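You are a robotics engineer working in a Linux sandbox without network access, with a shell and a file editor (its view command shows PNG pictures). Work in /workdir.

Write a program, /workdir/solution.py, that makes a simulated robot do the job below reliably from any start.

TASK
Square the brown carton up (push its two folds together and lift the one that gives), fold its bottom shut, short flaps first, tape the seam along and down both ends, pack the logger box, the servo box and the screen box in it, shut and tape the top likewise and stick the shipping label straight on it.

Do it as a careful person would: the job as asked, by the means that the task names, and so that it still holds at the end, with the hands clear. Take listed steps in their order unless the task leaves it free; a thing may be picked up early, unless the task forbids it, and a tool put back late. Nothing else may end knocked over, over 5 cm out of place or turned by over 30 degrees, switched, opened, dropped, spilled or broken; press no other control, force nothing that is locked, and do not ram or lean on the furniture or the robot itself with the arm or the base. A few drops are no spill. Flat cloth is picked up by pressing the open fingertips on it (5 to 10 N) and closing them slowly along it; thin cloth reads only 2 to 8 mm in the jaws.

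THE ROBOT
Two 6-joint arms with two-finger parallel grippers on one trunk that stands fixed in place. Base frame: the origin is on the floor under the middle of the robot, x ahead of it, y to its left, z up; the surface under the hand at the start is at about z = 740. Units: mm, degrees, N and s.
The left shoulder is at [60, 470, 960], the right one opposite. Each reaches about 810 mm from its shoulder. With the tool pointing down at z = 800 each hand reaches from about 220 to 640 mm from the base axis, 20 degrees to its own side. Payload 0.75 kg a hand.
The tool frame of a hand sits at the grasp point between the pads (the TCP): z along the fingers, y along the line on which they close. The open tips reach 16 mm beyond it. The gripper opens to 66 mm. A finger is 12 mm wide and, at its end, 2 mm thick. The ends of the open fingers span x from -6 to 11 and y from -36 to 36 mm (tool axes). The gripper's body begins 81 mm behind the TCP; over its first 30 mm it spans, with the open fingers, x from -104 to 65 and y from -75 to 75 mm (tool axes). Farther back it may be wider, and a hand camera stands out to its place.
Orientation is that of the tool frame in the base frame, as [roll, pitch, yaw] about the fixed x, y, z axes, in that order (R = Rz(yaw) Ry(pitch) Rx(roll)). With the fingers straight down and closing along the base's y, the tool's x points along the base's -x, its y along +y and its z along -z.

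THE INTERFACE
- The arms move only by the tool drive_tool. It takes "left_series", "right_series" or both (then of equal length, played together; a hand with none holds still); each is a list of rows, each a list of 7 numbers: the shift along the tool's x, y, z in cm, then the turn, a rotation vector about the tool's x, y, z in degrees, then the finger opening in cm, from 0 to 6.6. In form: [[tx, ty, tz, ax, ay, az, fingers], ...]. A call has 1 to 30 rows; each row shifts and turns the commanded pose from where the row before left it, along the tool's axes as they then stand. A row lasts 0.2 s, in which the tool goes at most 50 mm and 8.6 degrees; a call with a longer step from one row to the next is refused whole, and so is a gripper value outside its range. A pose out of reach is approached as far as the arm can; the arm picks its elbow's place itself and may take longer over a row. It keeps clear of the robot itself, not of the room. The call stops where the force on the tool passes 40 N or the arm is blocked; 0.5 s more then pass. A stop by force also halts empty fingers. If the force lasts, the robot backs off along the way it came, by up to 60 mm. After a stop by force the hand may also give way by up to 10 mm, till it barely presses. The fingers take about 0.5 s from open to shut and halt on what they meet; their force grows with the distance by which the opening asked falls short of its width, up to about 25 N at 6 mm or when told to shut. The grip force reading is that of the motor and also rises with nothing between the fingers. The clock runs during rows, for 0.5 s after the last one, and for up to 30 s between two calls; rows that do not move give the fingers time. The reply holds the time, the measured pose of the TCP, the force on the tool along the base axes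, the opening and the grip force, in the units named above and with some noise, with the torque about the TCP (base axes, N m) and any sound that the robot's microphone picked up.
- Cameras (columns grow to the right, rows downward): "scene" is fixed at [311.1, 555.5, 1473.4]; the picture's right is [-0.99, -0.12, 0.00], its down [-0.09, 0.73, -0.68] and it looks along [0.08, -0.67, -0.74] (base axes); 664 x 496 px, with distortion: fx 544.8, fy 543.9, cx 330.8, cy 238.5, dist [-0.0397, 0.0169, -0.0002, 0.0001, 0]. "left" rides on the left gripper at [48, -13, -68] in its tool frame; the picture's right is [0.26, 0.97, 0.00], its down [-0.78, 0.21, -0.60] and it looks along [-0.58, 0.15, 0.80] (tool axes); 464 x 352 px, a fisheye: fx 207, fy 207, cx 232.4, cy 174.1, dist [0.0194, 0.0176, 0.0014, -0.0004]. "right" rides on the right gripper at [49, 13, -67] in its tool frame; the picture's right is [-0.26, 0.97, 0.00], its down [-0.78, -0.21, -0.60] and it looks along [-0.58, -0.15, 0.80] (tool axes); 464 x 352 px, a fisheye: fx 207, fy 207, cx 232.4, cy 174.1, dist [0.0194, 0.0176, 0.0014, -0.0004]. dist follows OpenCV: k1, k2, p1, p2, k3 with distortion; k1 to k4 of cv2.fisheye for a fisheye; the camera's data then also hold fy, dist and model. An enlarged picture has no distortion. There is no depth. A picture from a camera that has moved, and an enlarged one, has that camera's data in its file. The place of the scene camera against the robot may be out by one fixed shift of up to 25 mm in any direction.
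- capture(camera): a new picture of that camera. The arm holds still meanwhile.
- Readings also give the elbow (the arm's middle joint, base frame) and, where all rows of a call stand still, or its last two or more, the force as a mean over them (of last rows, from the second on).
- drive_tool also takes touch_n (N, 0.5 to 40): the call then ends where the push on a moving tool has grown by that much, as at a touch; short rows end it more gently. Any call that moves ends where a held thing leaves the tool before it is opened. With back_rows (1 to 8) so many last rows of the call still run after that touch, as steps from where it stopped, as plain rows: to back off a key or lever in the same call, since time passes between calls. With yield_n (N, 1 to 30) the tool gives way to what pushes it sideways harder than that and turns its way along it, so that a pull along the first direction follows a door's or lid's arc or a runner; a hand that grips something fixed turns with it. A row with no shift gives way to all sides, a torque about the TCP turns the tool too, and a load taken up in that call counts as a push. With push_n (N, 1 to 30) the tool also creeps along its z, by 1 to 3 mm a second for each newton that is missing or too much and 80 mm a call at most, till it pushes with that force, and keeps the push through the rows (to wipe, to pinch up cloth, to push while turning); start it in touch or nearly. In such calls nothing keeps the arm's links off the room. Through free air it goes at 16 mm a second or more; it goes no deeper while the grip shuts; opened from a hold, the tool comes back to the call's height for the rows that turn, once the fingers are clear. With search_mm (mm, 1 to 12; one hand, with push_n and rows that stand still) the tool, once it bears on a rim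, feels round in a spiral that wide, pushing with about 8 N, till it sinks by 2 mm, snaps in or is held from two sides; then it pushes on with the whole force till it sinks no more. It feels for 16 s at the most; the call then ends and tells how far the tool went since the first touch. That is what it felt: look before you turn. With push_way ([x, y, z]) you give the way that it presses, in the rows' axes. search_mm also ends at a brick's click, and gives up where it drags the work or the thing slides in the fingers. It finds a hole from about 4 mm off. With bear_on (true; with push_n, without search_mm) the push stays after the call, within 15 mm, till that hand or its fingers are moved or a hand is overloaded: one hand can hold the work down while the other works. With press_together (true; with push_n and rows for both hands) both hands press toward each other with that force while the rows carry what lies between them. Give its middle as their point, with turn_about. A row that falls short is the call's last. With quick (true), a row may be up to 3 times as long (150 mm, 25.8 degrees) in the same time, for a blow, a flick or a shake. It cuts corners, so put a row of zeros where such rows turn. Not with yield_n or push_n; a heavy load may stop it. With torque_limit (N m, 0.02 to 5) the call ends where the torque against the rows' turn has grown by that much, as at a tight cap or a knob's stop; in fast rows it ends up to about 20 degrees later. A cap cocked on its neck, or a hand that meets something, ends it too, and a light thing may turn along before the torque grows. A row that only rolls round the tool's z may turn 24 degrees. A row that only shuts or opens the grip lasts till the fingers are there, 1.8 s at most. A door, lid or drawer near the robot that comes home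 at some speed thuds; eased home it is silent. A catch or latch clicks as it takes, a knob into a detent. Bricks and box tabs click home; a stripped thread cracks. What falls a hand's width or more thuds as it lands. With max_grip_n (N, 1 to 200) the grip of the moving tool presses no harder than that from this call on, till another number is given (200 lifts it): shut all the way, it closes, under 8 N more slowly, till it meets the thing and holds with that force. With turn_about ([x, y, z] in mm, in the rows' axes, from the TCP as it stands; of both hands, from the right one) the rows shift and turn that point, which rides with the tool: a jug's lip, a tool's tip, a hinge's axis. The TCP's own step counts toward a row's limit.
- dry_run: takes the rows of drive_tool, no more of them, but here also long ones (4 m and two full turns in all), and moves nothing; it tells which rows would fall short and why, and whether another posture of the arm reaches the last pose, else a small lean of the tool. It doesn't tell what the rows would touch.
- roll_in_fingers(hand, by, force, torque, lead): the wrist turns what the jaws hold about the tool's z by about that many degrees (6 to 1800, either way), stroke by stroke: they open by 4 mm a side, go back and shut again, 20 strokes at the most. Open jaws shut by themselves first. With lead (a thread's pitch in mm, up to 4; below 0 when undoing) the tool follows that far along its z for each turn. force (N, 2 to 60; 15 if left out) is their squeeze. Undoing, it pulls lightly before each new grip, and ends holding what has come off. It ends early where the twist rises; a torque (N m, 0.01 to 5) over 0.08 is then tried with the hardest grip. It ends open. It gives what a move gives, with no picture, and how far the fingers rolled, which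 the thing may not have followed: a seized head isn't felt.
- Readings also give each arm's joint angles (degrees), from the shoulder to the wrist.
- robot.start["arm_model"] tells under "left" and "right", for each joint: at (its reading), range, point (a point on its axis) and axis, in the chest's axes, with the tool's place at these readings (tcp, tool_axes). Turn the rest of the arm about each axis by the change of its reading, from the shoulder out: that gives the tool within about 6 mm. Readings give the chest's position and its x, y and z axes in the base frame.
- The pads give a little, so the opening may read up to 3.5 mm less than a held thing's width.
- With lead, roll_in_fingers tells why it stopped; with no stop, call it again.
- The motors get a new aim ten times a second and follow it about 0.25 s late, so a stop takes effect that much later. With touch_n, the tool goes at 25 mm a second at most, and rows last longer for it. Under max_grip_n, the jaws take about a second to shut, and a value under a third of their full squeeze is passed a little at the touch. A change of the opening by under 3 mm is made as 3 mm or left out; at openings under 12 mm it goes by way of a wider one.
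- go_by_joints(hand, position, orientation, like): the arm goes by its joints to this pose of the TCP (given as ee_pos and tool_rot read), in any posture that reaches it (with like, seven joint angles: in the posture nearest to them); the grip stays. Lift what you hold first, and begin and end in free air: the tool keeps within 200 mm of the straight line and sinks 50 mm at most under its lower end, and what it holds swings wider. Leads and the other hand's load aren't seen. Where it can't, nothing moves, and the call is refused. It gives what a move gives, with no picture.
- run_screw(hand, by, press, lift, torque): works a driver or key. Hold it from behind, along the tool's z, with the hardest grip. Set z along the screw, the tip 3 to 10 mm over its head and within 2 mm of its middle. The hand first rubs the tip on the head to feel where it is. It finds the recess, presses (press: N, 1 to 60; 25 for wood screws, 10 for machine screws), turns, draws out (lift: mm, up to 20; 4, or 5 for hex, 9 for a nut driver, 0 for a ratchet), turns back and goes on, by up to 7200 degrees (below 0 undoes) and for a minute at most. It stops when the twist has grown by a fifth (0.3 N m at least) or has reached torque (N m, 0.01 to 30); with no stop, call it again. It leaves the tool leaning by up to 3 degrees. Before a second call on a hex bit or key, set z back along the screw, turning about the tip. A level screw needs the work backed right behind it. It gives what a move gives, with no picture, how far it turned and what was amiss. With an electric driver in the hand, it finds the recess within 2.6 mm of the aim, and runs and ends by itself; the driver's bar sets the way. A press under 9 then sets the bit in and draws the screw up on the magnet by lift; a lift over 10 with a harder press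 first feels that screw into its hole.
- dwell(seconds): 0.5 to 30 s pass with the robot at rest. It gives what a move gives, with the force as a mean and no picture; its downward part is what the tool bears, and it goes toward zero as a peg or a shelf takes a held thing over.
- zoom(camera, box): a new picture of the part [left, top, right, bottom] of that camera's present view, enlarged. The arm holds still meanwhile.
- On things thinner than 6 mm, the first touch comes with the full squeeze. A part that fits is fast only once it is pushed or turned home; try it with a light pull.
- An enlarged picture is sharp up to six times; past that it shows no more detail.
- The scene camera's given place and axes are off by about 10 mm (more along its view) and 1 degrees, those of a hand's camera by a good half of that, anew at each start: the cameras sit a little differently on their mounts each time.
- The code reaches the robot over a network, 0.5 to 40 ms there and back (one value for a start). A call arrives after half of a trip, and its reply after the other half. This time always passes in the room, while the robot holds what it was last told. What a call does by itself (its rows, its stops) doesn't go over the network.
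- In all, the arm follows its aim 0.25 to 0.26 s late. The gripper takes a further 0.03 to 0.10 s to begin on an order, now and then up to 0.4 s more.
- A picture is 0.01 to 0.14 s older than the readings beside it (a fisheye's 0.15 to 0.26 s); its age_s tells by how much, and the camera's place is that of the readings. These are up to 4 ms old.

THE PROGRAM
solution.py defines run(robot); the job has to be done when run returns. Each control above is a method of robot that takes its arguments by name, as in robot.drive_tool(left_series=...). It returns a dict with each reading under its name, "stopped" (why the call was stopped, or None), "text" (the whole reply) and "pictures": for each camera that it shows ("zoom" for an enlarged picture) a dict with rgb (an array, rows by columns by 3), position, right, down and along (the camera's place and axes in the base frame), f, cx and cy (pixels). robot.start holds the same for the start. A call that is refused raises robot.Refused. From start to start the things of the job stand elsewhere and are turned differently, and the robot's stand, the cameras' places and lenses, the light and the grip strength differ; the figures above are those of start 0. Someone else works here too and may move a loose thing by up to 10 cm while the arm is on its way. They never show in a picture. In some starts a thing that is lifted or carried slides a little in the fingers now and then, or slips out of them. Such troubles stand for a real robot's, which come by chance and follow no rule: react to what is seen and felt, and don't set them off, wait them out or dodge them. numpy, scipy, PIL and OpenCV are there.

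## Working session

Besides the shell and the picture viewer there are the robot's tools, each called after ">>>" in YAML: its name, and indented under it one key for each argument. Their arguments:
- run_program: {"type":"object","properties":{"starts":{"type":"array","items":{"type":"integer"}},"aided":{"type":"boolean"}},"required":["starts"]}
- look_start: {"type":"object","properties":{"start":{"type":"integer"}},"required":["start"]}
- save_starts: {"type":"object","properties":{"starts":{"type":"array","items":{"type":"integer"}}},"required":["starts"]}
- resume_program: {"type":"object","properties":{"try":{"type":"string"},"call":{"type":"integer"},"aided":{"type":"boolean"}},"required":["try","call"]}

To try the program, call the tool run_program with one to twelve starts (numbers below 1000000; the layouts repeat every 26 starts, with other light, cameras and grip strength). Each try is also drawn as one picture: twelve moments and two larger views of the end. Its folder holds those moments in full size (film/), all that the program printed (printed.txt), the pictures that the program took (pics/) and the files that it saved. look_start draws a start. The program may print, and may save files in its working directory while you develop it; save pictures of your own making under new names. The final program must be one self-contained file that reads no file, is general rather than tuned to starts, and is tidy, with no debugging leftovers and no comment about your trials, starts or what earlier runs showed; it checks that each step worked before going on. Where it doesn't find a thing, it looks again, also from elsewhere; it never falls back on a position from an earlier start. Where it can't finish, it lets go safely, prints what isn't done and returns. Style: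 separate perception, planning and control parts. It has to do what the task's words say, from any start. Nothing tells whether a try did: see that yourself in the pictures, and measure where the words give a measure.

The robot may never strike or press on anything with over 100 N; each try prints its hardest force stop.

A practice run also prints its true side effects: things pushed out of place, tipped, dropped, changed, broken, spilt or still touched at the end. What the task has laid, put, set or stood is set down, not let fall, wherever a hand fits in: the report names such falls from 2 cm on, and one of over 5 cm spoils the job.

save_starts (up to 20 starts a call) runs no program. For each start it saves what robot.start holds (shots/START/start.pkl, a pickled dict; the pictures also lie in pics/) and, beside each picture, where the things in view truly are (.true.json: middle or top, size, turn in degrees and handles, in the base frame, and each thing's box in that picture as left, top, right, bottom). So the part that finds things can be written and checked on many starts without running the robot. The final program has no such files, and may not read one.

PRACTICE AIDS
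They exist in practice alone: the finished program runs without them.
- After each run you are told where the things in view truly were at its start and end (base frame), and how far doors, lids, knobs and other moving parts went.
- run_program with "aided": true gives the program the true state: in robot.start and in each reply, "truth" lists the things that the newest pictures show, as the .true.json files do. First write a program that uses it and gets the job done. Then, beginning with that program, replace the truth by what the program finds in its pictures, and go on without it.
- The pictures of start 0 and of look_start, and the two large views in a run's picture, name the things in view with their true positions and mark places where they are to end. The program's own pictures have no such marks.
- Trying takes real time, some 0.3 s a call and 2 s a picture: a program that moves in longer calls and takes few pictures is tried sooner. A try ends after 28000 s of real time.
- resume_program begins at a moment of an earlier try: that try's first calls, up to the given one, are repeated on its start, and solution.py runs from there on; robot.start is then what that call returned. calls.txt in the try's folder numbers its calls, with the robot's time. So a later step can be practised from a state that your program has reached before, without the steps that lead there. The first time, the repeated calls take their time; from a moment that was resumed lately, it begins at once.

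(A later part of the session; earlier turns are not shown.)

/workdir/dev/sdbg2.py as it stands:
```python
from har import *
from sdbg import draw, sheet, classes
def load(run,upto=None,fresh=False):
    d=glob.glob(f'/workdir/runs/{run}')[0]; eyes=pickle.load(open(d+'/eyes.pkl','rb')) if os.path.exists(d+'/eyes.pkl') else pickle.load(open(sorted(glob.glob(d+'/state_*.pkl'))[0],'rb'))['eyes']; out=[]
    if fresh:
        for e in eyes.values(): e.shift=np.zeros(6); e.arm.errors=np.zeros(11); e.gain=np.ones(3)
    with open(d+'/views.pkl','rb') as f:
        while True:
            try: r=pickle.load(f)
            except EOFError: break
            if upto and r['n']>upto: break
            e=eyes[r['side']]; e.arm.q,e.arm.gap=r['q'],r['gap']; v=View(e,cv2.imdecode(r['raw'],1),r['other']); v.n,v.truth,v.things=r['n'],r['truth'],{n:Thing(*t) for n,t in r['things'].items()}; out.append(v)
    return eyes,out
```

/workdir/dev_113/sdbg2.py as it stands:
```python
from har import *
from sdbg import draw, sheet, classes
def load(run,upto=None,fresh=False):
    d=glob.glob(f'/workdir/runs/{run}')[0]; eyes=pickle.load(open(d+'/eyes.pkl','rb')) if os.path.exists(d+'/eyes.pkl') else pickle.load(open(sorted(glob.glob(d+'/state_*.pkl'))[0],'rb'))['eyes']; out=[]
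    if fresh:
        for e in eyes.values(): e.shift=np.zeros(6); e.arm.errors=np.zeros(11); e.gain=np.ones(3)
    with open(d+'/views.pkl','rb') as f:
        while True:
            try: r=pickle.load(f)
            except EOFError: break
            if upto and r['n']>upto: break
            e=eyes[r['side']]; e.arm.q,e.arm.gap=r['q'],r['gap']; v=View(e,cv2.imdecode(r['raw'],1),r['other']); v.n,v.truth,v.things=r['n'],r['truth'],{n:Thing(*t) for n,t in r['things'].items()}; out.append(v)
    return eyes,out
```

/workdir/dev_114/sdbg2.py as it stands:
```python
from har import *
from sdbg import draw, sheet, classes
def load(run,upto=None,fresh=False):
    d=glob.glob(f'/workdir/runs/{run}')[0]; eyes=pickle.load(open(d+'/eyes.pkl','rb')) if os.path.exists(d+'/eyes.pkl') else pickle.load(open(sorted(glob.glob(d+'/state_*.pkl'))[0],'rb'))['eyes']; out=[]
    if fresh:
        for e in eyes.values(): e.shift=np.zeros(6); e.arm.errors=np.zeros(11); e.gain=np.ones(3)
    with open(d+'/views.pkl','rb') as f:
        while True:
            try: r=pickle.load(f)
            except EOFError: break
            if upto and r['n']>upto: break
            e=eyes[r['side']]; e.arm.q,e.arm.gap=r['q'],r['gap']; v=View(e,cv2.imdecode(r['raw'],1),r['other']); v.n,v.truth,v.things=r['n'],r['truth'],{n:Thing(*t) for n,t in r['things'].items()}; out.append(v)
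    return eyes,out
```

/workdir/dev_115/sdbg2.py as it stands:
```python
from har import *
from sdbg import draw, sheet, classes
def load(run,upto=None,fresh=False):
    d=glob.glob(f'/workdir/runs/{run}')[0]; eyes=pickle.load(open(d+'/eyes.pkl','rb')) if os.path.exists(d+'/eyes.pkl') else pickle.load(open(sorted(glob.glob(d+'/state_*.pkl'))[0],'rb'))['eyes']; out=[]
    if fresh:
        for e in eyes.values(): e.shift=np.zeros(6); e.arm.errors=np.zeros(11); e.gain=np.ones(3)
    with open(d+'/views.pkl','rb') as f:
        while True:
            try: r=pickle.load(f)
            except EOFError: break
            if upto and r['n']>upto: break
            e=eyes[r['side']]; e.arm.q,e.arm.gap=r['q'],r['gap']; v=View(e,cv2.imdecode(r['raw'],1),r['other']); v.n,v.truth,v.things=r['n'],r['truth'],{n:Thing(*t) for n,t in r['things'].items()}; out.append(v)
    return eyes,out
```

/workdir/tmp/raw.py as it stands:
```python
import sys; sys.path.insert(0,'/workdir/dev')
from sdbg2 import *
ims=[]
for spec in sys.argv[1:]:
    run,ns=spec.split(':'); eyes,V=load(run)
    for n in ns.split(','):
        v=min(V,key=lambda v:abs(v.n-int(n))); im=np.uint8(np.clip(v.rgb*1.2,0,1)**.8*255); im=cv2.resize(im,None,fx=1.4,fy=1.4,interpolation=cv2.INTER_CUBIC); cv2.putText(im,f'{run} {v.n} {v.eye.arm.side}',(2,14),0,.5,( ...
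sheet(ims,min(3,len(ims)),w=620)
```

>>> run_program:
  starts: [122,123,126,127,128,124,113,140]

```text
start 122: the program ran to its end; ended at 901 s after 673 calls; force stops 0; side effects: parcel back bottom is still touched; parcel front bottom is still touched; picture: runs/116_start122/film.png
truly, at the start (base frame, mm): brown carton middle [341.0, -55.0, 742.0], turned -80.0 degrees; logger box middle [324.0, 138.0, 760.0], turned 53.0 degrees; brown carton inside top [302.0, -62.0, 818.0], turned -80.0 degrees; servo box middle [438.0, 222.0, 757.0], turned -1.0 degrees; screen box middle [613.0, -155.0, 755.0], turned 171.0 degrees; shipping label middle [580.0, -280.0, 815.0], turned -90.0 degrees; brown carton back top flap middle [451.0, -187.0, 751.0], turned to 0.0 degrees (shut 90.0, open 0.0); brown carton back wall middle [368.0, -203.0, 751.0], turned to 178.0 degrees (shut 90.0, open 0.0); red tape gun middle [408.0, -457.0, 769.0], turned 3.0 degrees; label feeder middle [606.0, -280.0, 777.0], turned -90.0 degrees; brown carton back bottom flap middle [286.0, -218.0, 751.0], turned to 0.0 degrees (shut 90.0, open 0.0); brown carton left wall middle [335.0, -21.0, 748.0], turned to 2.0 degrees (shut 90.0, open 0.0); brown carton left top flap middle [413.0, -6.0, 748.0], turned to 0.0 degrees (shut 90.0, open 0.0); brown carton left bottom flap middle [256.0, -35.0, 748.0], turned to 0.0 degrees (shut 90.0, open 0.0); brown carton front top flap middle [424.0, -40.0, 742.0], turned to 0.0 degrees (shut 90.0, open 0.0); brown carton front bottom flap middle [259.0, -70.0, 742.0], turned to 0.0 degrees (shut 90.0, open 0.0)
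truly, at the end (base frame, mm): brown carton middle [368.0, 17.0, 861.0], turned 169.0 degrees; brown carton inside top [353.0, -58.0, 901.0], turned 169.0 degrees; screen box middle [613.0, -155.0, 755.0], turned 171.0 degrees; shipping label middle [580.0, -280.0, 815.0], turned -90.0 degrees; brown carton back bottom flap middle [345.0, -96.0, 907.0], turned to 89.5 degrees (shut 90.0, open 0.0); brown carton right bottom flap middle [281.0, -44.0, 903.0], turned to 90.0 degrees (shut 90.0, open 0.0); red tape gun middle [408.0, -457.0, 769.0], turned 3.0 degrees; brown carton back wall middle [337.0, -134.0, 861.0], turned to 90.2 degrees (shut 90.0, open 0.0); brown carton front bottom flap middle [360.0, -20.0, 907.0], turned to 90.3 degrees (shut 90.0, open 0.0); brown carton right wall middle [243.0, -36.0, 861.0], turned to 89.8 degrees (shut 90.0, open 0.0); brown carton left bottom flap middle [425.0, -73.0, 903.0], turned to 90.0 degrees (shut 90.0, open 0.0); brown carton back top flap middle [338.0, -132.0, 778.0], turned to 2.9 degrees (shut 90.0, open 0.0); brown carton right top flap middle [243.0, -36.0, 781.0], turned to 0.0 degrees (shut 90.0, open 0.0); brown carton left wall middle [462.0, -80.0, 861.0], turned to 89.8 degrees (shut 90.0, open 0.0); brown carton front top flap middle [368.0, 16.0, 778.0], turned to 1.4 degrees (shut 90.0, open 0.0); brown carton left top flap middle [462.0, -80.0, 782.0], turned to 0.0 degrees (shut 90.0, open 0.0)
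truly, parts that move: brown carton back top flap turns from 90 (shut) to 0 (open) degrees: 0 at the start, -2.6 to 4.5 on the way, 2.9 at the end; brown carton back wall turns from 90 (shut) to 0 (open) degrees: 178 at the start, 45 to 178 on the way, 90.2 at the end; brown carton back bottom flap turns from 90 (shut) to 0 (open) degrees: 0 at the start, -2 to 90.3 on the way, 89.5 at the end; brown carton left wall turns from 90 (shut) to 0 (open) degrees: 2 at the start, 2 to 135 on the way, 89.8 at the end; brown carton left top flap turns from 90 (shut) to 0 (open) degrees: 0 at the start, 0 to 0 on the way, 0 at the end; brown carton left bottom flap turns from 90 (shut) to 0 (open) degrees: 0 at the start, 0 to 95.5 on the way, 90 at the end; brown carton front top flap turns from 90 (shut) to 0 (open) degrees: 0 at the start, -2.1 to 8.7 on the way, 1.4 at the end; brown carton front bottom flap turns from 90 (shut) to 0 (open) degrees: 0 at the start, 0 to 90.3 on the way, 90.3 at the end
FAILED shutting and taping the bottom: the fingers miss the tape gun retries 4 | 673 calls 901s sim 897s real

start 123: the program ran to its end; ended at 1287 s after 901 calls; force stops 0; side effects: none; picture: runs/116_start123/film.png
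truly, at the start (base frame, mm): brown carton middle [415.0, -155.0, 742.0], turned -90.0 degrees; logger box middle [391.0, 125.0, 760.0], turned 120.0 degrees; brown carton inside top [375.0, -155.0, 818.0], turned -90.0 degrees; servo box middle [565.0, 136.0, 757.0], turned -87.0 degrees; screen box middle [508.0, 47.0, 755.0], turned -75.0 degrees; shipping label middle [630.0, -380.0, 815.0], turned -90.0 degrees; brown carton back wall middle [415.0, -305.0, 751.0], turned to 178.0 degrees (shut 90.0, open 0.0); brown carton back bottom flap middle [331.0, -305.0, 751.0], turned to 0.0 degrees (shut 90.0, open 0.0); brown carton back top flap middle [499.0, -305.0, 751.0], turned to 0.0 degrees (shut 90.0, open 0.0); brown carton front bottom flap middle [331.0, -155.0, 742.0], turned to 0.0 degrees (shut 90.0, open 0.0); brown carton left wall middle [415.0, -120.0, 748.0], turned to 2.0 degrees (shut 90.0, open 0.0); brown carton left bottom flap middle [335.0, -120.0, 748.0], turned to 0.0 degrees (shut 90.0, open 0.0); brown carton front top flap middle [499.0, -155.0, 742.0], turned to 0.0 degrees (shut 90.0, open 0.0); brown carton left top flap middle [495.0, -120.0, 748.0], turned to 0.0 degrees (shut 90.0, open 0.0); red tape gun middle [449.0, -546.0, 769.0], turned 10.0 degrees; label feeder middle [656.0, -380.0, 777.0], turned -90.0 degrees
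truly, at the end (base frame, mm): brown carton middle [396.0, 42.0, 787.0], turned -13.0 degrees; shipping label middle [371.0, -66.0, 835.0], turned -103.0 degrees; red tape gun middle [453.0, -548.0, 769.0], turned 9.0 degrees; brown carton back wall middle [366.0, -109.0, 787.0], turned to 91.5 degrees (shut 90.0, open 0.0); brown carton back top flap middle [375.0, -72.0, 833.0], turned to 90.1 degrees (shut 90.0, open 0.0); yellow cloth middle [627.0, 292.0, 763.0], its own corners [[720.0, 302.0, 741.0], [681.0, 239.0, 741.0], [572.0, 251.0, 741.0], [597.0, 388.0, 750.0]], 22% lying open; brown carton right top flap middle [453.0, -51.0, 829.0], turned to 89.8 degrees (shut 90.0, open 0.0); brown carton left top flap middle [309.0, -17.0, 829.0], turned to 89.8 degrees (shut 90.0, open 0.0); brown carton back bottom flap middle [375.0, -72.0, 742.0], turned to 90.0 degrees (shut 90.0, open 0.0); label feeder middle [656.0, -380.0, 777.0], turned -90.0 degrees; brown carton front top flap middle [388.0, 5.0, 833.0], turned to 90.1 degrees (shut 90.0, open 0.0); brown carton left wall middle [272.0, -9.0, 787.0], turned to 88.5 degrees (shut 90.0, open 0.0); brown carton right wall middle [490.0, -58.0, 787.0], turned to 88.5 degrees (shut 90.0, open 0.0)
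truly, parts that move: brown carton back wall turns from 90 (shut) to 0 (open) degrees: 178 at the start, 45 to 178 on the way, 91.5 at the end; brown carton back bottom flap turns from 90 (shut) to 0 (open) degrees: 0 at the start, -1.8 to 90.3 on the way, 90 at the end; brown carton back top flap turns from 90 (shut) to 0 (open) degrees: 0 at the start, -1.9 to 90.3 on the way, 90.1 at the end; brown carton front bottom flap turns from 90 (shut) to 0 (open) degrees: 0 at the start, 0 to 90.3 on the way, 90 at the end; brown carton left wall turns from 90 (shut) to 0 (open) degrees: 2 at the start, 2 to 135 on the way, 88.5 at the end; brown carton left bottom flap turns from 90 (shut) to 0 (open) degrees: 0 at the start, 0 to 94.9 on the way, 89.7 at the end; brown carton front top flap turns from 90 (shut) to 0 (open) degrees: 0 at the start, -3.8 to 90.3 on the way, 90.1 at the end; brown carton left top flap turns from 90 (shut) to 0 (open) degrees: 0 at the start, 0 to 93.3 on the way, 89.8 at the end
ok retries 0 | 899 calls 1288s sim 1350s real

start 126: the program ran to its end; ended at 1690 s after 1137 calls; force stops 5, the hardest at 57 N; side effects: none; picture: runs/116_start126/film.png
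truly, at the start (base frame, mm): brown carton middle [474.0, -19.0, 742.0], turned -111.0 degrees; logger box middle [370.0, 218.0, 760.0], turned 5.0 degrees; brown carton inside top [437.0, -5.0, 818.0], turned -111.0 degrees; servo box middle [304.0, 68.0, 757.0], turned 176.0 degrees; screen box middle [539.0, 197.0, 755.0], turned -100.0 degrees; shipping label middle [617.0, -227.0, 815.0], turned -98.0 degrees; brown carton back wall middle [421.0, -159.0, 751.0], turned to 178.0 degrees (shut 90.0, open 0.0); brown carton back bottom flap middle [342.0, -129.0, 751.0], turned to 0.0 degrees (shut 90.0, open 0.0); brown carton right bottom flap middle [334.0, -163.0, 744.0], turned to -0.0 degrees (shut 90.0, open 0.0); brown carton back top flap middle [499.0, -189.0, 751.0], turned to 0.0 degrees (shut 90.0, open 0.0); brown carton front bottom flap middle [396.0, 11.0, 742.0], turned to 0.0 degrees (shut 90.0, open 0.0); brown carton left wall middle [486.0, 14.0, 748.0], turned to 2.0 degrees (shut 90.0, open 0.0); brown carton left bottom flap middle [412.0, 42.0, 748.0], turned to 0.0 degrees (shut 90.0, open 0.0); brown carton front top flap middle [552.0, -48.0, 742.0], turned to 0.0 degrees (shut 90.0, open 0.0); brown carton left top flap middle [561.0, -14.0, 748.0], turned to 0.0 degrees (shut 90.0, open 0.0); label feeder middle [643.0, -230.0, 777.0], turned -98.0 degrees
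truly, at the end (base frame, mm): brown carton middle [416.0, 36.0, 787.0], turned -14.0 degrees; shipping label middle [384.0, -72.0, 835.0], turned -105.0 degrees; red tape gun middle [439.0, -492.0, 769.0], turned 11.0 degrees; brown carton back wall middle [372.0, -112.0, 787.0], turned to 87.7 degrees (shut 90.0, open 0.0); brown carton back top flap middle [381.0, -75.0, 833.0], turned to 90.1 degrees (shut 90.0, open 0.0); yellow cloth middle [627.0, 392.0, 763.0], its own corners [[720.0, 402.0, 741.0], [681.0, 339.0, 741.0], [572.0, 351.0, 741.0], [597.0, 488.0, 750.0]], 22% lying open; brown carton left top flap middle [322.0, -21.0, 829.0], turned to 89.8 degrees (shut 90.0, open 0.0); brown carton right top flap middle [466.0, -55.0, 829.0], turned to 89.8 degrees (shut 90.0, open 0.0); brown carton back bottom flap middle [381.0, -75.0, 742.0], turned to 90.0 degrees (shut 90.0, open 0.0); brown carton front top flap middle [406.0, -1.0, 833.0], turned to 90.1 degrees (shut 90.0, open 0.0); label feeder middle [643.0, -230.0, 777.0], turned -98.0 degrees; brown carton right wall middle [502.0, -66.0, 787.0], turned to 92.3 degrees (shut 90.0, open 0.0); brown carton left wall middle [285.0, -11.0, 787.0], turned to 92.3 degrees (shut 90.0, open 0.0)
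truly, parts that move: brown carton back wall turns from 90 (shut) to 0 (open) degrees: 178 at the start, 45 to 178 on the way, 87.7 at the end; brown carton back bottom flap turns from 90 (shut) to 0 (open) degrees: 0 at the start, -1.7 to 90.3 on the way, 90 at the end; brown carton right bottom flap turns from 90 (shut) to 0 (open) degrees: -0 at the start, -0 to 93 on the way, 89.7 at the end; brown carton back top flap turns from 90 (shut) to 0 (open) degrees: 0 at the start, -2.5 to 90.3 on the way, 90.1 at the end; brown carton front bottom flap turns from 90 (shut) to 0 (open) degrees: 0 at the start, 0 to 90.3 on the way, 90 at the end; brown carton left wall turns from 90 (shut) to 0 (open) degrees: 2 at the start, 2 to 135 on the way, 92.3 at the end; brown carton left bottom flap turns from 90 (shut) to 0 (open) degrees: 0 at the start, 0 to 93.1 on the way, 89.7 at the end; brown carton front top flap turns from 90 (shut) to 0 (open) degrees: 0 at the start, -2.3 to 90.3 on the way, 90.1 at the end
ok retries 2 | 1134 calls 1690s sim 1803s real

start 127: the program ran to its end; ended at 1349 s after 933 calls; force stops 0; side effects: none; picture: runs/116_start127/film.png
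truly, at the start (base frame, mm): brown carton middle [378.0, -71.0, 742.0], turned -76.0 degrees; logger box middle [322.0, 121.0, 760.0], turned 113.0 degrees; brown carton inside top [339.0, -81.0, 818.0], turned -76.0 degrees; servo box middle [583.0, -35.0, 757.0], turned 80.0 degrees; screen box middle [492.0, 116.0, 755.0], turned 35.0 degrees; shipping label middle [601.0, -243.0, 815.0], turned -92.0 degrees; brown carton back bottom flap middle [333.0, -237.0, 751.0], turned to 0.0 degrees (shut 90.0, open 0.0); brown carton back wall middle [414.0, -217.0, 751.0], turned to 178.0 degrees (shut 90.0, open 0.0); brown carton back top flap middle [495.0, -197.0, 751.0], turned to 0.0 degrees (shut 90.0, open 0.0); brown carton front bottom flap middle [297.0, -92.0, 742.0], turned to 0.0 degrees (shut 90.0, open 0.0); brown carton left bottom flap middle [292.0, -57.0, 748.0], turned to 0.0 degrees (shut 90.0, open 0.0); brown carton left wall middle [369.0, -37.0, 748.0], turned to 2.0 degrees (shut 90.0, open 0.0); brown carton front top flap middle [459.0, -51.0, 742.0], turned to 0.0 degrees (shut 90.0, open 0.0); brown carton left top flap middle [447.0, -18.0, 748.0], turned to 0.0 degrees (shut 90.0, open 0.0); label feeder middle [627.0, -243.0, 777.0], turned -92.0 degrees; red tape gun middle [547.0, -490.0, 769.0], turned 7.0 degrees
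truly, at the end (base frame, mm): brown carton middle [392.0, 39.0, 787.0], turned -14.0 degrees; shipping label middle [367.0, -69.0, 835.0], turned -105.0 degrees; brown carton back wall middle [361.0, -111.0, 787.0], turned to 92.6 degrees (shut 90.0, open 0.0); brown carton back top flap middle [370.0, -74.0, 833.0], turned to 90.2 degrees (shut 90.0, open 0.0); red tape gun middle [551.0, -494.0, 769.0], turned 6.0 degrees; yellow cloth middle [627.0, 343.0, 763.0], its own corners [[720.0, 352.0, 741.0], [681.0, 289.0, 741.0], [572.0, 301.0, 741.0], [597.0, 438.0, 750.0]], 22% lying open; brown carton right top flap middle [447.0, -55.0, 829.0], turned to 89.9 degrees (shut 90.0, open 0.0); brown carton left top flap middle [305.0, -16.0, 829.0], turned to 89.9 degrees (shut 90.0, open 0.0); brown carton back bottom flap middle [370.0, -74.0, 742.0], turned to 90.0 degrees (shut 90.0, open 0.0); label feeder middle [627.0, -243.0, 777.0], turned -92.0 degrees; brown carton front top flap middle [383.0, 2.0, 833.0], turned to 90.2 degrees (shut 90.0, open 0.0); brown carton right wall middle [485.0, -63.0, 787.0], turned to 87.4 degrees (shut 90.0, open 0.0); brown carton left wall middle [268.0, -9.0, 787.0], turned to 87.4 degrees (shut 90.0, open 0.0)
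truly, parts that move: brown carton back bottom flap turns from 90 (shut) to 0 (open) degrees: 0 at the start, -1.6 to 90.3 on the way, 90 at the end; brown carton back wall turns from 90 (shut) to 0 (open) degrees: 178 at the start, 45 to 178 on the way, 92.6 at the end; brown carton back top flap turns from 90 (shut) to 0 (open) degrees: 0 at the start, -2.1 to 90.3 on the way, 90.2 at the end; brown carton front bottom flap turns from 90 (shut) to 0 (open) degrees: 0 at the start, 0 to 90.3 on the way, 90 at the end; brown carton left bottom flap turns from 90 (shut) to 0 (open) degrees: 0 at the start, 0 to 90.1 on the way, 89.7 at the end; brown carton left wall turns from 90 (shut) to 0 (open) degrees: 2 at the start, 2 to 135 on the way, 87.4 at the end; brown carton front top flap turns from 90 (shut) to 0 (open) degrees: 0 at the start, -2.2 to 90.3 on the way, 90.2 at the end; brown carton left top flap turns from 90 (shut) to 0 (open) degrees: 0 at the start, -0.3 to 92.8 on the way, 89.9 at the end
ok retries 1 | 931 calls 1349s sim 1395s real

start 128: the program ran to its end; ended at 1371 s after 957 calls; force stops 1, the hardest at 40 N; side effects: none; picture: runs/116_start128/film.png
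truly, at the start (base frame, mm): brown carton middle [365.0, -117.0, 742.0], turned -75.0 degrees; logger box middle [387.0, 172.0, 760.0], turned 98.0 degrees; brown carton inside top [327.0, -127.0, 818.0], turned -75.0 degrees; servo box middle [543.0, 47.0, 757.0], turned -124.0 degrees; screen box middle [612.0, -81.0, 755.0], turned -92.0 degrees; shipping label middle [578.0, -311.0, 815.0], turned -91.0 degrees; brown carton left wall middle [356.0, -83.0, 748.0], turned to 2.0 degrees (shut 90.0, open 0.0); brown carton left top flap middle [433.0, -62.0, 748.0], turned to 0.0 degrees (shut 90.0, open 0.0); brown carton left bottom flap middle [279.0, -104.0, 748.0], turned to 0.0 degrees (shut 90.0, open 0.0); brown carton back wall middle [405.0, -261.0, 751.0], turned to 178.0 degrees (shut 90.0, open 0.0); brown carton front top flap middle [446.0, -95.0, 742.0], turned to 0.0 degrees (shut 90.0, open 0.0); brown carton back bottom flap middle [324.0, -284.0, 751.0], turned to 0.0 degrees (shut 90.0, open 0.0); brown carton back top flap middle [486.0, -239.0, 751.0], turned to 0.0 degrees (shut 90.0, open 0.0); brown carton front bottom flap middle [284.0, -139.0, 742.0], turned to 0.0 degrees (shut 90.0, open 0.0); label feeder middle [604.0, -311.0, 777.0], turned -91.0 degrees; red tape gun middle [418.0, -528.0, 769.0], turned 20.0 degrees
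truly, at the end (base frame, mm): brown carton middle [398.0, 43.0, 787.0], turned -13.0 degrees; shipping label middle [374.0, -64.0, 835.0], turned -103.0 degrees; red tape gun middle [420.0, -529.0, 769.0], turned 20.0 degrees; brown carton back wall middle [370.0, -108.0, 787.0], turned to 92.5 degrees (shut 90.0, open 0.0); yellow cloth middle [577.0, 342.0, 763.0], its own corners [[670.0, 352.0, 741.0], [631.0, 289.0, 741.0], [522.0, 301.0, 741.0], [547.0, 438.0, 750.0]], 22% lying open; brown carton back top flap middle [378.0, -70.0, 833.0], turned to 90.2 degrees (shut 90.0, open 0.0); label feeder middle [604.0, -311.0, 777.0], turned -91.0 degrees; brown carton right top flap middle [455.0, -50.0, 829.0], turned to 89.9 degrees (shut 90.0, open 0.0); brown carton left top flap middle [312.0, -14.0, 829.0], turned to 89.9 degrees (shut 90.0, open 0.0); brown carton back bottom flap middle [378.0, -70.0, 742.0], turned to 90.0 degrees (shut 90.0, open 0.0); brown carton front top flap middle [389.0, 6.0, 833.0], turned to 90.2 degrees (shut 90.0, open 0.0); brown carton right wall middle [493.0, -57.0, 787.0], turned to 87.5 degrees (shut 90.0, open 0.0); brown carton left wall middle [275.0, -7.0, 787.0], turned to 87.5 degrees (shut 90.0, open 0.0)
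truly, parts that move: brown carton left wall turns from 90 (shut) to 0 (open) degrees: 2 at the start, 2 to 135 on the way, 87.5 at the end; brown carton left top flap turns from 90 (shut) to 0 (open) degrees: 0 at the start, 0 to 92.3 on the way, 89.9 at the end; brown carton left bottom flap turns from 90 (shut) to 0 (open) degrees: 0 at the start, 0 to 94.7 on the way, 89.7 at the end; brown carton back wall turns from 90 (shut) to 0 (open) degrees: 178 at the start, 45 to 178 on the way, 92.5 at the end; brown carton front top flap turns from 90 (shut) to 0 (open) degrees: 0 at the start, -2.7 to 90.3 on the way, 90.2 at the end; brown carton back bottom flap turns from 90 (shut) to 0 (open) degrees: 0 at the start, -1.6 to 90.3 on the way, 90 at the end; brown carton back top flap turns from 90 (shut) to 0 (open) degrees: 0 at the start, -2.1 to 90.3 on the way, 90.2 at the end; brown carton front bottom flap turns from 90 (shut) to 0 (open) degrees: 0 at the start, 0 to 90.3 on the way, 90 at the end
ok retries 0 | 953 calls 1371s sim 1436s real

start 124: the program ran to its end; ended at 1387 s after 963 calls; force stops 2, the hardest at 40 N; side effects: none; picture: runs/116_start124/film.png
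truly, at the start (base frame, mm): brown carton middle [283.0, -27.0, 742.0], turned -87.0 degrees; logger box middle [581.0, -31.0, 760.0], turned -145.0 degrees; brown carton inside top [243.0, -29.0, 818.0], turned -87.0 degrees; servo box middle [449.0, 152.0, 757.0], turned -84.0 degrees; screen box middle [583.0, 135.0, 755.0], turned 21.0 degrees; shipping label middle [564.0, -253.0, 815.0], turned -79.0 degrees; brown carton back wall middle [289.0, -177.0, 751.0], turned to 178.0 degrees (shut 90.0, open 0.0); brown carton back top flap middle [373.0, -173.0, 751.0], turned to 0.0 degrees (shut 90.0, open 0.0); brown carton left top flap middle [361.0, 11.0, 748.0], turned to 0.0 degrees (shut 90.0, open 0.0); brown carton left wall middle [281.0, 8.0, 748.0], turned to 2.0 degrees (shut 90.0, open 0.0); brown carton back bottom flap middle [206.0, -181.0, 751.0], turned to 0.0 degrees (shut 90.0, open 0.0); brown carton left bottom flap middle [201.0, 4.0, 748.0], turned to 0.0 degrees (shut 90.0, open 0.0); brown carton front top flap middle [367.0, -23.0, 742.0], turned to 0.0 degrees (shut 90.0, open 0.0); brown carton front bottom flap middle [199.0, -31.0, 742.0], turned to 0.0 degrees (shut 90.0, open 0.0); label feeder middle [589.0, -248.0, 777.0], turned -79.0 degrees; yellow cloth middle [577.0, 342.0, 763.0], its own corners [[670.0, 352.0, 741.0], [631.0, 289.0, 741.0], [522.0, 301.0, 741.0], [547.0, 438.0, 750.0]], 22% lying open
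truly, at the end (base frame, mm): brown carton middle [400.0, 38.0, 787.0], turned -14.0 degrees; shipping label middle [376.0, -71.0, 835.0], turned -104.0 degrees; red tape gun middle [530.0, -464.0, 769.0], turned 20.0 degrees; brown carton back wall middle [370.0, -112.0, 787.0], turned to 92.6 degrees (shut 90.0, open 0.0); yellow cloth middle [577.0, 342.0, 763.0], its own corners [[670.0, 352.0, 741.0], [631.0, 289.0, 741.0], [522.0, 301.0, 741.0], [547.0, 438.0, 750.0]], 22% lying open; brown carton back top flap middle [379.0, -75.0, 833.0], turned to 90.1 degrees (shut 90.0, open 0.0); label feeder middle [589.0, -248.0, 777.0], turned -79.0 degrees; brown carton right top flap middle [456.0, -56.0, 829.0], turned to 89.8 degrees (shut 90.0, open 0.0); brown carton left top flap middle [314.0, -18.0, 829.0], turned to 89.8 degrees (shut 90.0, open 0.0); brown carton back bottom flap middle [379.0, -75.0, 742.0], turned to 90.0 degrees (shut 90.0, open 0.0); brown carton front top flap middle [391.0, 1.0, 833.0], turned to 90.1 degrees (shut 90.0, open 0.0); brown carton right wall middle [494.0, -64.0, 787.0], turned to 87.4 degrees (shut 90.0, open 0.0); brown carton left wall middle [276.0, -11.0, 787.0], turned to 87.4 degrees (shut 90.0, open 0.0)
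truly, parts that move: brown carton back wall turns from 90 (shut) to 0 (open) degrees: 178 at the start, 45 to 178 on the way, 92.6 at the end; brown carton back top flap turns from 90 (shut) to 0 (open) degrees: 0 at the start, -1.6 to 90.3 on the way, 90.1 at the end; brown carton left top flap turns from 90 (shut) to 0 (open) degrees: 0 at the start, 0 to 93.3 on the way, 89.8 at the end; brown carton left wall turns from 90 (shut) to 0 (open) degrees: 2 at the start, 2 to 135 on the way, 87.4 at the end; brown carton back bottom flap turns from 90 (shut) to 0 (open) degrees: 0 at the start, -1.7 to 90.3 on the way, 90 at the end; brown carton left bottom flap turns from 90 (shut) to 0 (open) degrees: 0 at the start, 0 to 95.1 on the way, 89.7 at the end; brown carton front top flap turns from 90 (shut) to 0 (open) degrees: 0 at the start, -1.9 to 90.3 on the way, 90.1 at the end; brown carton front bottom flap turns from 90 (shut) to 0 (open) degrees: 0 at the start, 0 to 90.3 on the way, 90 at the end
ok retries 2 | 958 calls 1387s sim 1470s real

start 113: the program ran to its end; ended at 1341 s after 936 calls; force stops 1, the hardest at 40 N; side effects: none; picture: runs/116_start113/film.png
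truly, at the start (base frame, mm): brown carton middle [415.0, -55.0, 742.0], turned -90.0 degrees; logger box middle [611.0, 29.0, 760.0], turned -148.0 degrees; brown carton inside top [375.0, -55.0, 818.0], turned -90.0 degrees; servo box middle [583.0, 161.0, 757.0], turned 103.0 degrees; screen box middle [674.0, -129.0, 755.0], turned -108.0 degrees; shipping label middle [630.0, -280.0, 815.0], turned -90.0 degrees; brown carton back bottom flap middle [331.0, -205.0, 751.0], turned to 0.0 degrees (shut 90.0, open 0.0); brown carton back wall middle [415.0, -205.0, 751.0], turned to 178.0 degrees (shut 90.0, open 0.0); brown carton back top flap middle [499.0, -205.0, 751.0], turned to 0.0 degrees (shut 90.0, open 0.0); brown carton front bottom flap middle [331.0, -55.0, 742.0], turned to 0.0 degrees (shut 90.0, open 0.0); brown carton left bottom flap middle [335.0, -20.0, 748.0], turned to 0.0 degrees (shut 90.0, open 0.0); brown carton left wall middle [415.0, -20.0, 748.0], turned to 2.0 degrees (shut 90.0, open 0.0); brown carton front top flap middle [499.0, -55.0, 742.0], turned to 0.0 degrees (shut 90.0, open 0.0); brown carton left top flap middle [495.0, -20.0, 748.0], turned to 0.0 degrees (shut 90.0, open 0.0); red tape gun middle [449.0, -446.0, 769.0], turned 10.0 degrees; label feeder middle [656.0, -280.0, 777.0], turned -90.0 degrees
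truly, at the end (base frame, mm): brown carton middle [397.0, 39.0, 787.0], turned -13.0 degrees; shipping label middle [373.0, -69.0, 835.0], turned -103.0 degrees; red tape gun middle [454.0, -446.0, 769.0], turned 10.0 degrees; brown carton back wall middle [367.0, -111.0, 787.0], turned to 91.8 degrees (shut 90.0, open 0.0); brown carton back top flap middle [376.0, -74.0, 833.0], turned to 90.1 degrees (shut 90.0, open 0.0); yellow cloth middle [627.0, 392.0, 763.0], its own corners [[720.0, 402.0, 741.0], [681.0, 339.0, 741.0], [572.0, 351.0, 741.0], [597.0, 488.0, 750.0]], 22% lying open; brown carton right top flap middle [454.0, -53.0, 829.0], turned to 89.8 degrees (shut 90.0, open 0.0); brown carton left top flap middle [311.0, -18.0, 829.0], turned to 89.8 degrees (shut 90.0, open 0.0); brown carton back bottom flap middle [376.0, -74.0, 742.0], turned to 90.0 degrees (shut 90.0, open 0.0); brown carton front top flap middle [389.0, 2.0, 833.0], turned to 90.1 degrees (shut 90.0, open 0.0); label feeder middle [656.0, -280.0, 777.0], turned -90.0 degrees; brown carton right wall middle [491.0, -61.0, 787.0], turned to 88.2 degrees (shut 90.0, open 0.0); brown carton left wall middle [273.0, -11.0, 787.0], turned to 88.2 degrees (shut 90.0, open 0.0)
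truly, parts that move: brown carton back bottom flap turns from 90 (shut) to 0 (open) degrees: 0 at the start, -1.9 to 90.3 on the way, 90 at the end; brown carton back wall turns from 90 (shut) to 0 (open) degrees: 178 at the start, 45 to 178 on the way, 91.8 at the end; brown carton back top flap turns from 90 (shut) to 0 (open) degrees: 0 at the start, -1.6 to 90.3 on the way, 90.1 at the end; brown carton front bottom flap turns from 90 (shut) to 0 (open) degrees: 0 at the start, 0 to 90.3 on the way, 90 at the end; brown carton left bottom flap turns from 90 (shut) to 0 (open) degrees: 0 at the start, 0 to 90 on the way, 89.7 at the end; brown carton left wall turns from 90 (shut) to 0 (open) degrees: 2 at the start, 2 to 135 on the way, 88.2 at the end; brown carton front top flap turns from 90 (shut) to 0 (open) degrees: 0 at the start, -6.3 to 90.3 on the way, 90.1 at the end; brown carton left top flap turns from 90 (shut) to 0 (open) degrees: 0 at the start, -0.4 to 91.9 on the way, 89.8 at the end
ok retries 0 | 933 calls 1340s sim 1385s real

start 140: the program ran to its end; ended at 1602 s after 1166 calls; force stops 0; side effects: none; picture: runs/116_start140/film.png
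truly, at the start (base frame, mm): brown carton middle [343.0, -50.0, 742.0], turned -76.0 degrees; logger box middle [611.0, 100.0, 760.0], turned 110.0 degrees; brown carton inside top [304.0, -60.0, 818.0], turned -76.0 degrees; servo box middle [590.0, -210.0, 757.0], turned -102.0 degrees; screen box middle [599.0, -88.0, 755.0], turned 175.0 degrees; shipping label middle [621.0, -350.0, 815.0], turned -83.0 degrees; brown carton back wall middle [379.0, -196.0, 751.0], turned to 178.0 degrees (shut 90.0, open 0.0); brown carton back bottom flap middle [298.0, -216.0, 751.0], turned to 0.0 degrees (shut 90.0, open 0.0); brown carton back top flap middle [460.0, -175.0, 751.0], turned to 0.0 degrees (shut 90.0, open 0.0); brown carton front bottom flap middle [261.0, -71.0, 742.0], turned to 0.0 degrees (shut 90.0, open 0.0); brown carton left wall middle [334.0, -16.0, 748.0], turned to 2.0 degrees (shut 90.0, open 0.0); brown carton left bottom flap middle [256.0, -36.0, 748.0], turned to 0.0 degrees (shut 90.0, open 0.0); red tape gun middle [454.0, -506.0, 769.0], turned 3.0 degrees; brown carton front top flap middle [424.0, -30.0, 742.0], turned to 0.0 degrees (shut 90.0, open 0.0); brown carton left top flap middle [412.0, 3.0, 748.0], turned to 0.0 degrees (shut 90.0, open 0.0); label feeder middle [646.0, -347.0, 777.0], turned -83.0 degrees
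truly, at the end (base frame, mm): brown carton middle [396.0, 45.0, 787.0], turned -13.0 degrees; brown carton inside top [379.0, -29.0, 748.0], turned -13.0 degrees; servo box middle [404.0, -60.0, 763.0], turned 168.0 degrees; screen box middle [361.0, -38.0, 800.0], turned 78.0 degrees; shipping label middle [621.0, -350.0, 815.0], turned -83.0 degrees; red tape gun middle [452.0, -614.0, 786.0], turned -14.0 degrees; brown carton back top flap middle [375.0, -77.0, 857.0], turned to 51.8 degrees (shut 90.0, open 0.0); brown carton back wall middle [368.0, -106.0, 787.0], turned to 92.6 degrees (shut 90.0, open 0.0); yellow cloth middle [577.0, 342.0, 763.0], its own corners [[670.0, 352.0, 741.0], [631.0, 289.0, 741.0], [522.0, 301.0, 741.0], [547.0, 438.0, 750.0]], 22% lying open; brown carton right top flap middle [454.0, -48.0, 830.0], turned to 88.7 degrees (shut 90.0, open 0.0); label feeder middle [646.0, -347.0, 777.0], turned -83.0 degrees; brown carton left top flap middle [311.0, -12.0, 830.0], turned to 88.8 degrees (shut 90.0, open 0.0); brown carton front top flap middle [390.0, 16.0, 856.0], turned to 52.8 degrees (shut 90.0, open 0.0); brown carton back bottom flap middle [377.0, -69.0, 742.0], turned to 90.0 degrees (shut 90.0, open 0.0); brown carton left wall middle [273.0, -5.0, 787.0], turned to 87.4 degrees (shut 90.0, open 0.0)
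truly, parts that move: brown carton back wall turns from 90 (shut) to 0 (open) degrees: 178 at the start, 45 to 178 on the way, 92.6 at the end; brown carton back bottom flap turns from 90 (shut) to 0 (open) degrees: 0 at the start, -1.8 to 90.3 on the way, 90 at the end; brown carton back top flap turns from 90 (shut) to 0 (open) degrees: 0 at the start, -1.8 to 90.3 on the way, 51.8 at the end; brown carton front bottom flap turns from 90 (shut) to 0 (open) degrees: 0 at the start, 0 to 90.3 on the way, 90 at the end; brown carton left wall turns from 90 (shut) to 0 (open) degrees: 2 at the start, 2 to 135 on the way, 87.4 at the end; brown carton left bottom flap turns from 90 (shut) to 0 (open) degrees: 0 at the start, 0 to 96 on the way, 89.7 at the end; brown carton front top flap turns from 90 (shut) to 0 (open) degrees: 0 at the start, -0.3 to 90.3 on the way, 52.8 at the end; brown carton left top flap turns from 90 (shut) to 0 (open) degrees: 0 at the start, 0 to 93.7 on the way, 88.8 at the end
FAILED shutting and taping the top: the carton is not to be found retries 6 | 1165 calls 1602s sim 1524s real
```

```bash
cd /workdir; tmp/L 122 "gun grasp" 22 160; for s in 126 127 128 124 113; do echo == $s; grep -E "RETRY|STOP|REFUSED" runs/116_start$s/log.txt | grep -v "left the tool" | cut -c1-125; done
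```

```text
[389] gun grasp 43 4
[394]   see tape gun [397.8 -457.1 3.4] share 0.81 
[395] >> right hand out of reach, approached as far as the arm can: row 3 (row 3: the arm would meet the robot's body; short by 15 mm and 1 degrees)
[396] >> right hand out of reach, approached as far as the arm can: row 1 (row 1: the arm would meet the robot's body; short by 9 mm and 1 degrees)
[397] gripped | R [353 -474 822] e[-3 2 -2 1 1 1] F[-4 -2 -4] g0
[397] 20.80
[397] RETRY the fingers miss the tape gun
[401] >> right hand out of reach, approached as far as the arm can: row 2 (row 2: the arm would meet the robot's body; short by 9 mm and 0 degrees)
[417]   see carton [354.3 -51.3 -100.1 86.6 90.7 90 90 90.1] share 0.78 
[417] overlaid 860.50 [354.3 -66.5 -98.6 86.6 60.7 90 90 90.1]
[423]   see carton [352.1 -66.3 -101 87.3 52.2 90 90 89.9] share 0.73 
[432] tape ..................................................................... 3 0.78
[441]   see carton [350.5 -65.3 -100.7 87.6 51 90 90 89.9] share 0.84 
[448] pinned | L [308 -25 919] e[1 -1 -0 -1 -0 1] F[2 -2 9] g0 | R [415 -150 1011] e[-1 -0 -0 0 0 0] F[3 3 2] g36
[460] both | L [309 -24 919] e[1 -1 -0 -1 -0 1] F[2 -0 10] g0 | R [430 -81 924] e[1 -1 -0 0 -0 -0] F[-8 -12 9] g36
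[467] left only | L [296 -106 949] e[4 -1 0 -0 0 1] F[-2 5 21] g65 | R [412 -169 1055] e[-0 -1 2 -0 0 0] F[-1 -2 -2] g36
[471]   see carton [352.5 -64.6 -100.9 87.1 90.8 90 90 90.1] share 0.96 
[471] gun grasp 43 4
[476]   see tape gun [398.1 -457.7 3.3] share 0.83 
[477] >> right hand out of reach, approached as far as the arm can: row 3 (row 3: the arm would meet the robot's body; short by 14 mm and 1 degrees)
[478] >> right hand out of reach, approached as far as the arm can: row 1 (row 1: the arm would meet the robot's body; short by 9 mm and 1 degrees)
[479] gripped | R [354 -475 822] e[-1 1 -1 0 0 -0] F[-3 -1 -5] g0
== 126
[489 738s] REFUSED go_by_joints : it found no way there; nothing moved
[834 1259s] STOP stopped (right hand): the force on the tool passed its limit at 40 N (the readings are from after the stop);
[835 1260s] STOP stopped (right hand): the force on the tool passed its limit at 57 N (the readings are from after the stop);
[836 1262s] STOP stopped (right hand): the force on the tool passed its limit at 40 N (the readings are from after the stop);
[836 1262s] RETRY the right arm is blocked
[841 1272s] STOP stopped (right hand): the force on the tool passed its limit at 40 N (the readings are from after the stop);
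[842 1273s] STOP stopped (right hand): the force on the tool passed its limit at 46 N (the readings are from after the stop);
[1018 1520s] RETRY the tape does not stick all along
[1073 1592s] REFUSED go_by_joints : it found no way there; nothing moved
[1074 1598s] REFUSED go_by_joints : it found no way there; nothing moved
== 127
[828 1198s] RETRY the tape does not stick all along
[876 1259s] REFUSED go_by_joints : it found no way there; nothing moved
[877 1266s] REFUSED go_by_joints : it found no way there; nothing moved
== 128
[138 187s] STOP stopped in row 4 (right hand): the force on the tool passed its limit at 40 N (the readings are from after th
[208 285s] REFUSED go_by_joints : it found no way there; nothing moved
[468 653s] REFUSED go_by_joints : it found no way there; nothing moved
[895 1280s] REFUSED go_by_joints : it found no way there; nothing moved
[897 1288s] REFUSED go_by_joints : it found no way there; nothing moved
== 124
[126 179s] STOP stopped (left hand): the force on the tool passed its limit at 40 N (the readings are from after the stop); t
[126 179s] REFUSED go_by_joints : it found no way there; nothing moved
[126 179s] RETRY the left hand cannot reach [570. 466. 879.]
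[164 234s] STOP stopped (left hand): the force on the tool passed its limit at 40 N (the readings are from after the stop); t
[164 234s] REFUSED go_by_joints : it found no way there; nothing moved
[165 238s] REFUSED go_by_joints : it found no way there; nothing moved
[442 630s] REFUSED go_by_joints : it found no way there; nothing moved
[875 1270s] REFUSED go_by_joints : it found no way there; nothing moved
[876 1276s] RETRY the right hand cannot reach [ 444.  -34. 1388.]
== 113
[102 139s] STOP stopped (left hand): the force on the tool passed its limit at 40 N (the readings are from after the stop); t
[477 674s] REFUSED go_by_joints : it found no way there; nothing moved
[871 1244s] REFUSED go_by_joints : it found no way there; nothing moved
[873 1252s] REFUSED go_by_joints : it found no way there; nothing moved
```

```bash
cd /workdir; grep -n -E "=====|RETRY|STOP|REFUSED" runs/116_start140/log.txt | cut -c1-150 | tail -32
```

```text
1:[0 0s] ===== finding the things
10:[66 76s] ===== making room
26:[102 142s] REFUSED go_by_joints : it found no way there; nothing moved
46:[183 245s] ===== squaring the carton
63:[257 353s] ===== standing the carton up
70:[279 390s] ===== folding the short bottom flaps
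78:[300 413s] STOP stopped in row 1 (right hand): the held thing left the tool; the commanded pose is now the measured one
79:[302 415s] STOP stopped in row 1 (left hand): the held thing left the tool; the commanded pose is now the measured one
82:[313 433s] STOP stopped in row 2 (right hand): the held thing left the tool; the commanded pose is now the measured one
88:[345 490s] RETRY the flaps do not stay down
95:[383 542s] RETRY the right hand cannot reach [ 402.   -4. 1043.]
112:[459 659s] ===== shutting and taping the bottom
174:[599 856s] ===== turning the carton on its end
182:[630 904s] ===== turning the carton on its bottom
189:[653 943s] ===== bringing the carton before the robot
195:[675 974s] ===== packing the logger box
204:[699 1010s] ===== packing the servo box
213:[718 1040s] ===== packing the screen box
222:[739 1071s] ===== folding the short top flaps
230:[762 1095s] STOP stopped in row 1 (left hand): the held thing left the tool; the commanded pose is now the measured one
231:[764 1097s] STOP stopped in row 1 (right hand): the held thing left the tool; the commanded pose is now the measured one
232:[766 1100s] STOP stopped in row 1 (right hand): the held thing left the tool; the commanded pose is now the measured one
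239:[797 1159s] ===== shutting and taping the top
257:[873 1262s] STOP stopped in row 7 (right hand): the held thing left the tool; the commanded pose is now the measured one
259:[876 1265s] RETRY the tape gun is not in the hand
268:[973 1379s] RETRY the carton is not to be found
277:[1069 1490s] RETRY the carton is not to be found
286:[1165 1602s] RETRY the carton is not to be found
```

```bash
cd /workdir; sed -n '249,270p' runs/116_start140/log.txt | cut -c1-170; grep -A8 "gun grasp" runs/116_start140/log.txt | head -9 | cut -c1-150; python tmp/raw.py 116_start140:866,875,890,896,897,898 2>&1 | tail -1; ls runs/116_start140/pics | awk -F_ '$1>860 && $1<900' | tr '\n' ' '
```

```text
[856 1236s] left only | L [324 -70 875] e[1 -0 -1 -0 1 0] F[-0 -2 18] g66 | R [439 -142 979] e[0 -0 -1 -0 0 0] F[7 6 2] g36
[859 1238s]   see carton [387.1 -28.9 -104.9 92.6 90.0 90.0 88.5 90.1] share 0.89 
[859 1238s] gun grasp 43 0
[859 1238s] enter right 17 [-17.1 -2.0 145.4 109.7 13.8 55.4]
[864 1245s]   see tape gun [455.4 -513.5 2.2] share 0.83 
[870 1256s] gripped | R [414 -532 765] e[0 0 -0 -0 0 0] F[2 0 1] g22
[870 1256s] 12.90
[872 1260s] 32.30
[873 1262s] STOP stopped in row 7 (right hand): the held thing left the tool; the commanded pose is now the measured one
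[876 1265s]   gun [-0.5 0.0 0.8 -0.1 -0.0 -0.1] share 0.01 gap 0.00
[876 1265s] RETRY the tape gun is not in the hand
[895 1293s]   see carton [387.1 -28.9 -104.9 92.6 90.0 90.0 88.5 90.1] share 0.89 
[895 1293s] overlaid 787.30 [387.1 -28.9 -104.9 92.6 70.0 90.0 53.3 90.1]
[907 1307s]   see carton [387.1 -28.9 -104.9 92.6 70.0 90.0 53.3 90.1] share 0.54 
[907 1307s] overlaid 787.30 [387.1 -33.7 -103.4 92.6 60.0 90.0 53.3 90.1]
[919 1322s]   see carton [387.1 -33.7 -103.4 92.6 60.0 90.0 53.3 90.1] share 0.55 
[940 1343s] overlaid 787.30 [387.1 -28.9 -103.4 92.6 60.0 90.0 50.9 90.1]
[952 1358s]   see carton [387.1 -28.9 -103.4 92.6 60.0 90.0 50.9 90.1] share 0.54 
[973 1379s] overlaid 787.30 [387.1 -28.9 -103.4 92.6 60.0 90.0 50.9 90.1]
[973 1379s] RETRY the carton is not to be found
[991 1404s]   see carton [387.1 -28.9 -103.4 92.6 60.0 90.0 50.9 90.1] share 0.54 
[991 1404s] overlaid 787.30 [387.1 -28.9 -100.4 92.6 60.0 90.0 50.9 90.1]
[520 737s] gun grasp 43 0
[520 737s] enter right 18 [-17.0 -2.4 145.9 108.5 14.5 55.8]
[525 744s]   see tape gun [452.3 -508.9 3.4] share 0.87 
[528 752s] gripped | R [412 -528 764] e[0 0 -1 0 -0 -0] F[3 1 -0] g22
[528 752s] 13.40
[530 756s] 32.90
[533 759s]   gun [0.2 -0.3 1.1 0.7 1.9 0.7] share 0.63 gap 21.70
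[533 759s] SAVED gun533 call 533
[533 759s] enter right 50 [34.4 25.4 52.4 19.7 67.9 -50.3]
861_right.json 861_right.png 874_left.json 874_left.png 877_right.json 877_right.png 884_left.json 884_left.png 886_right.json 886_right.png 
```

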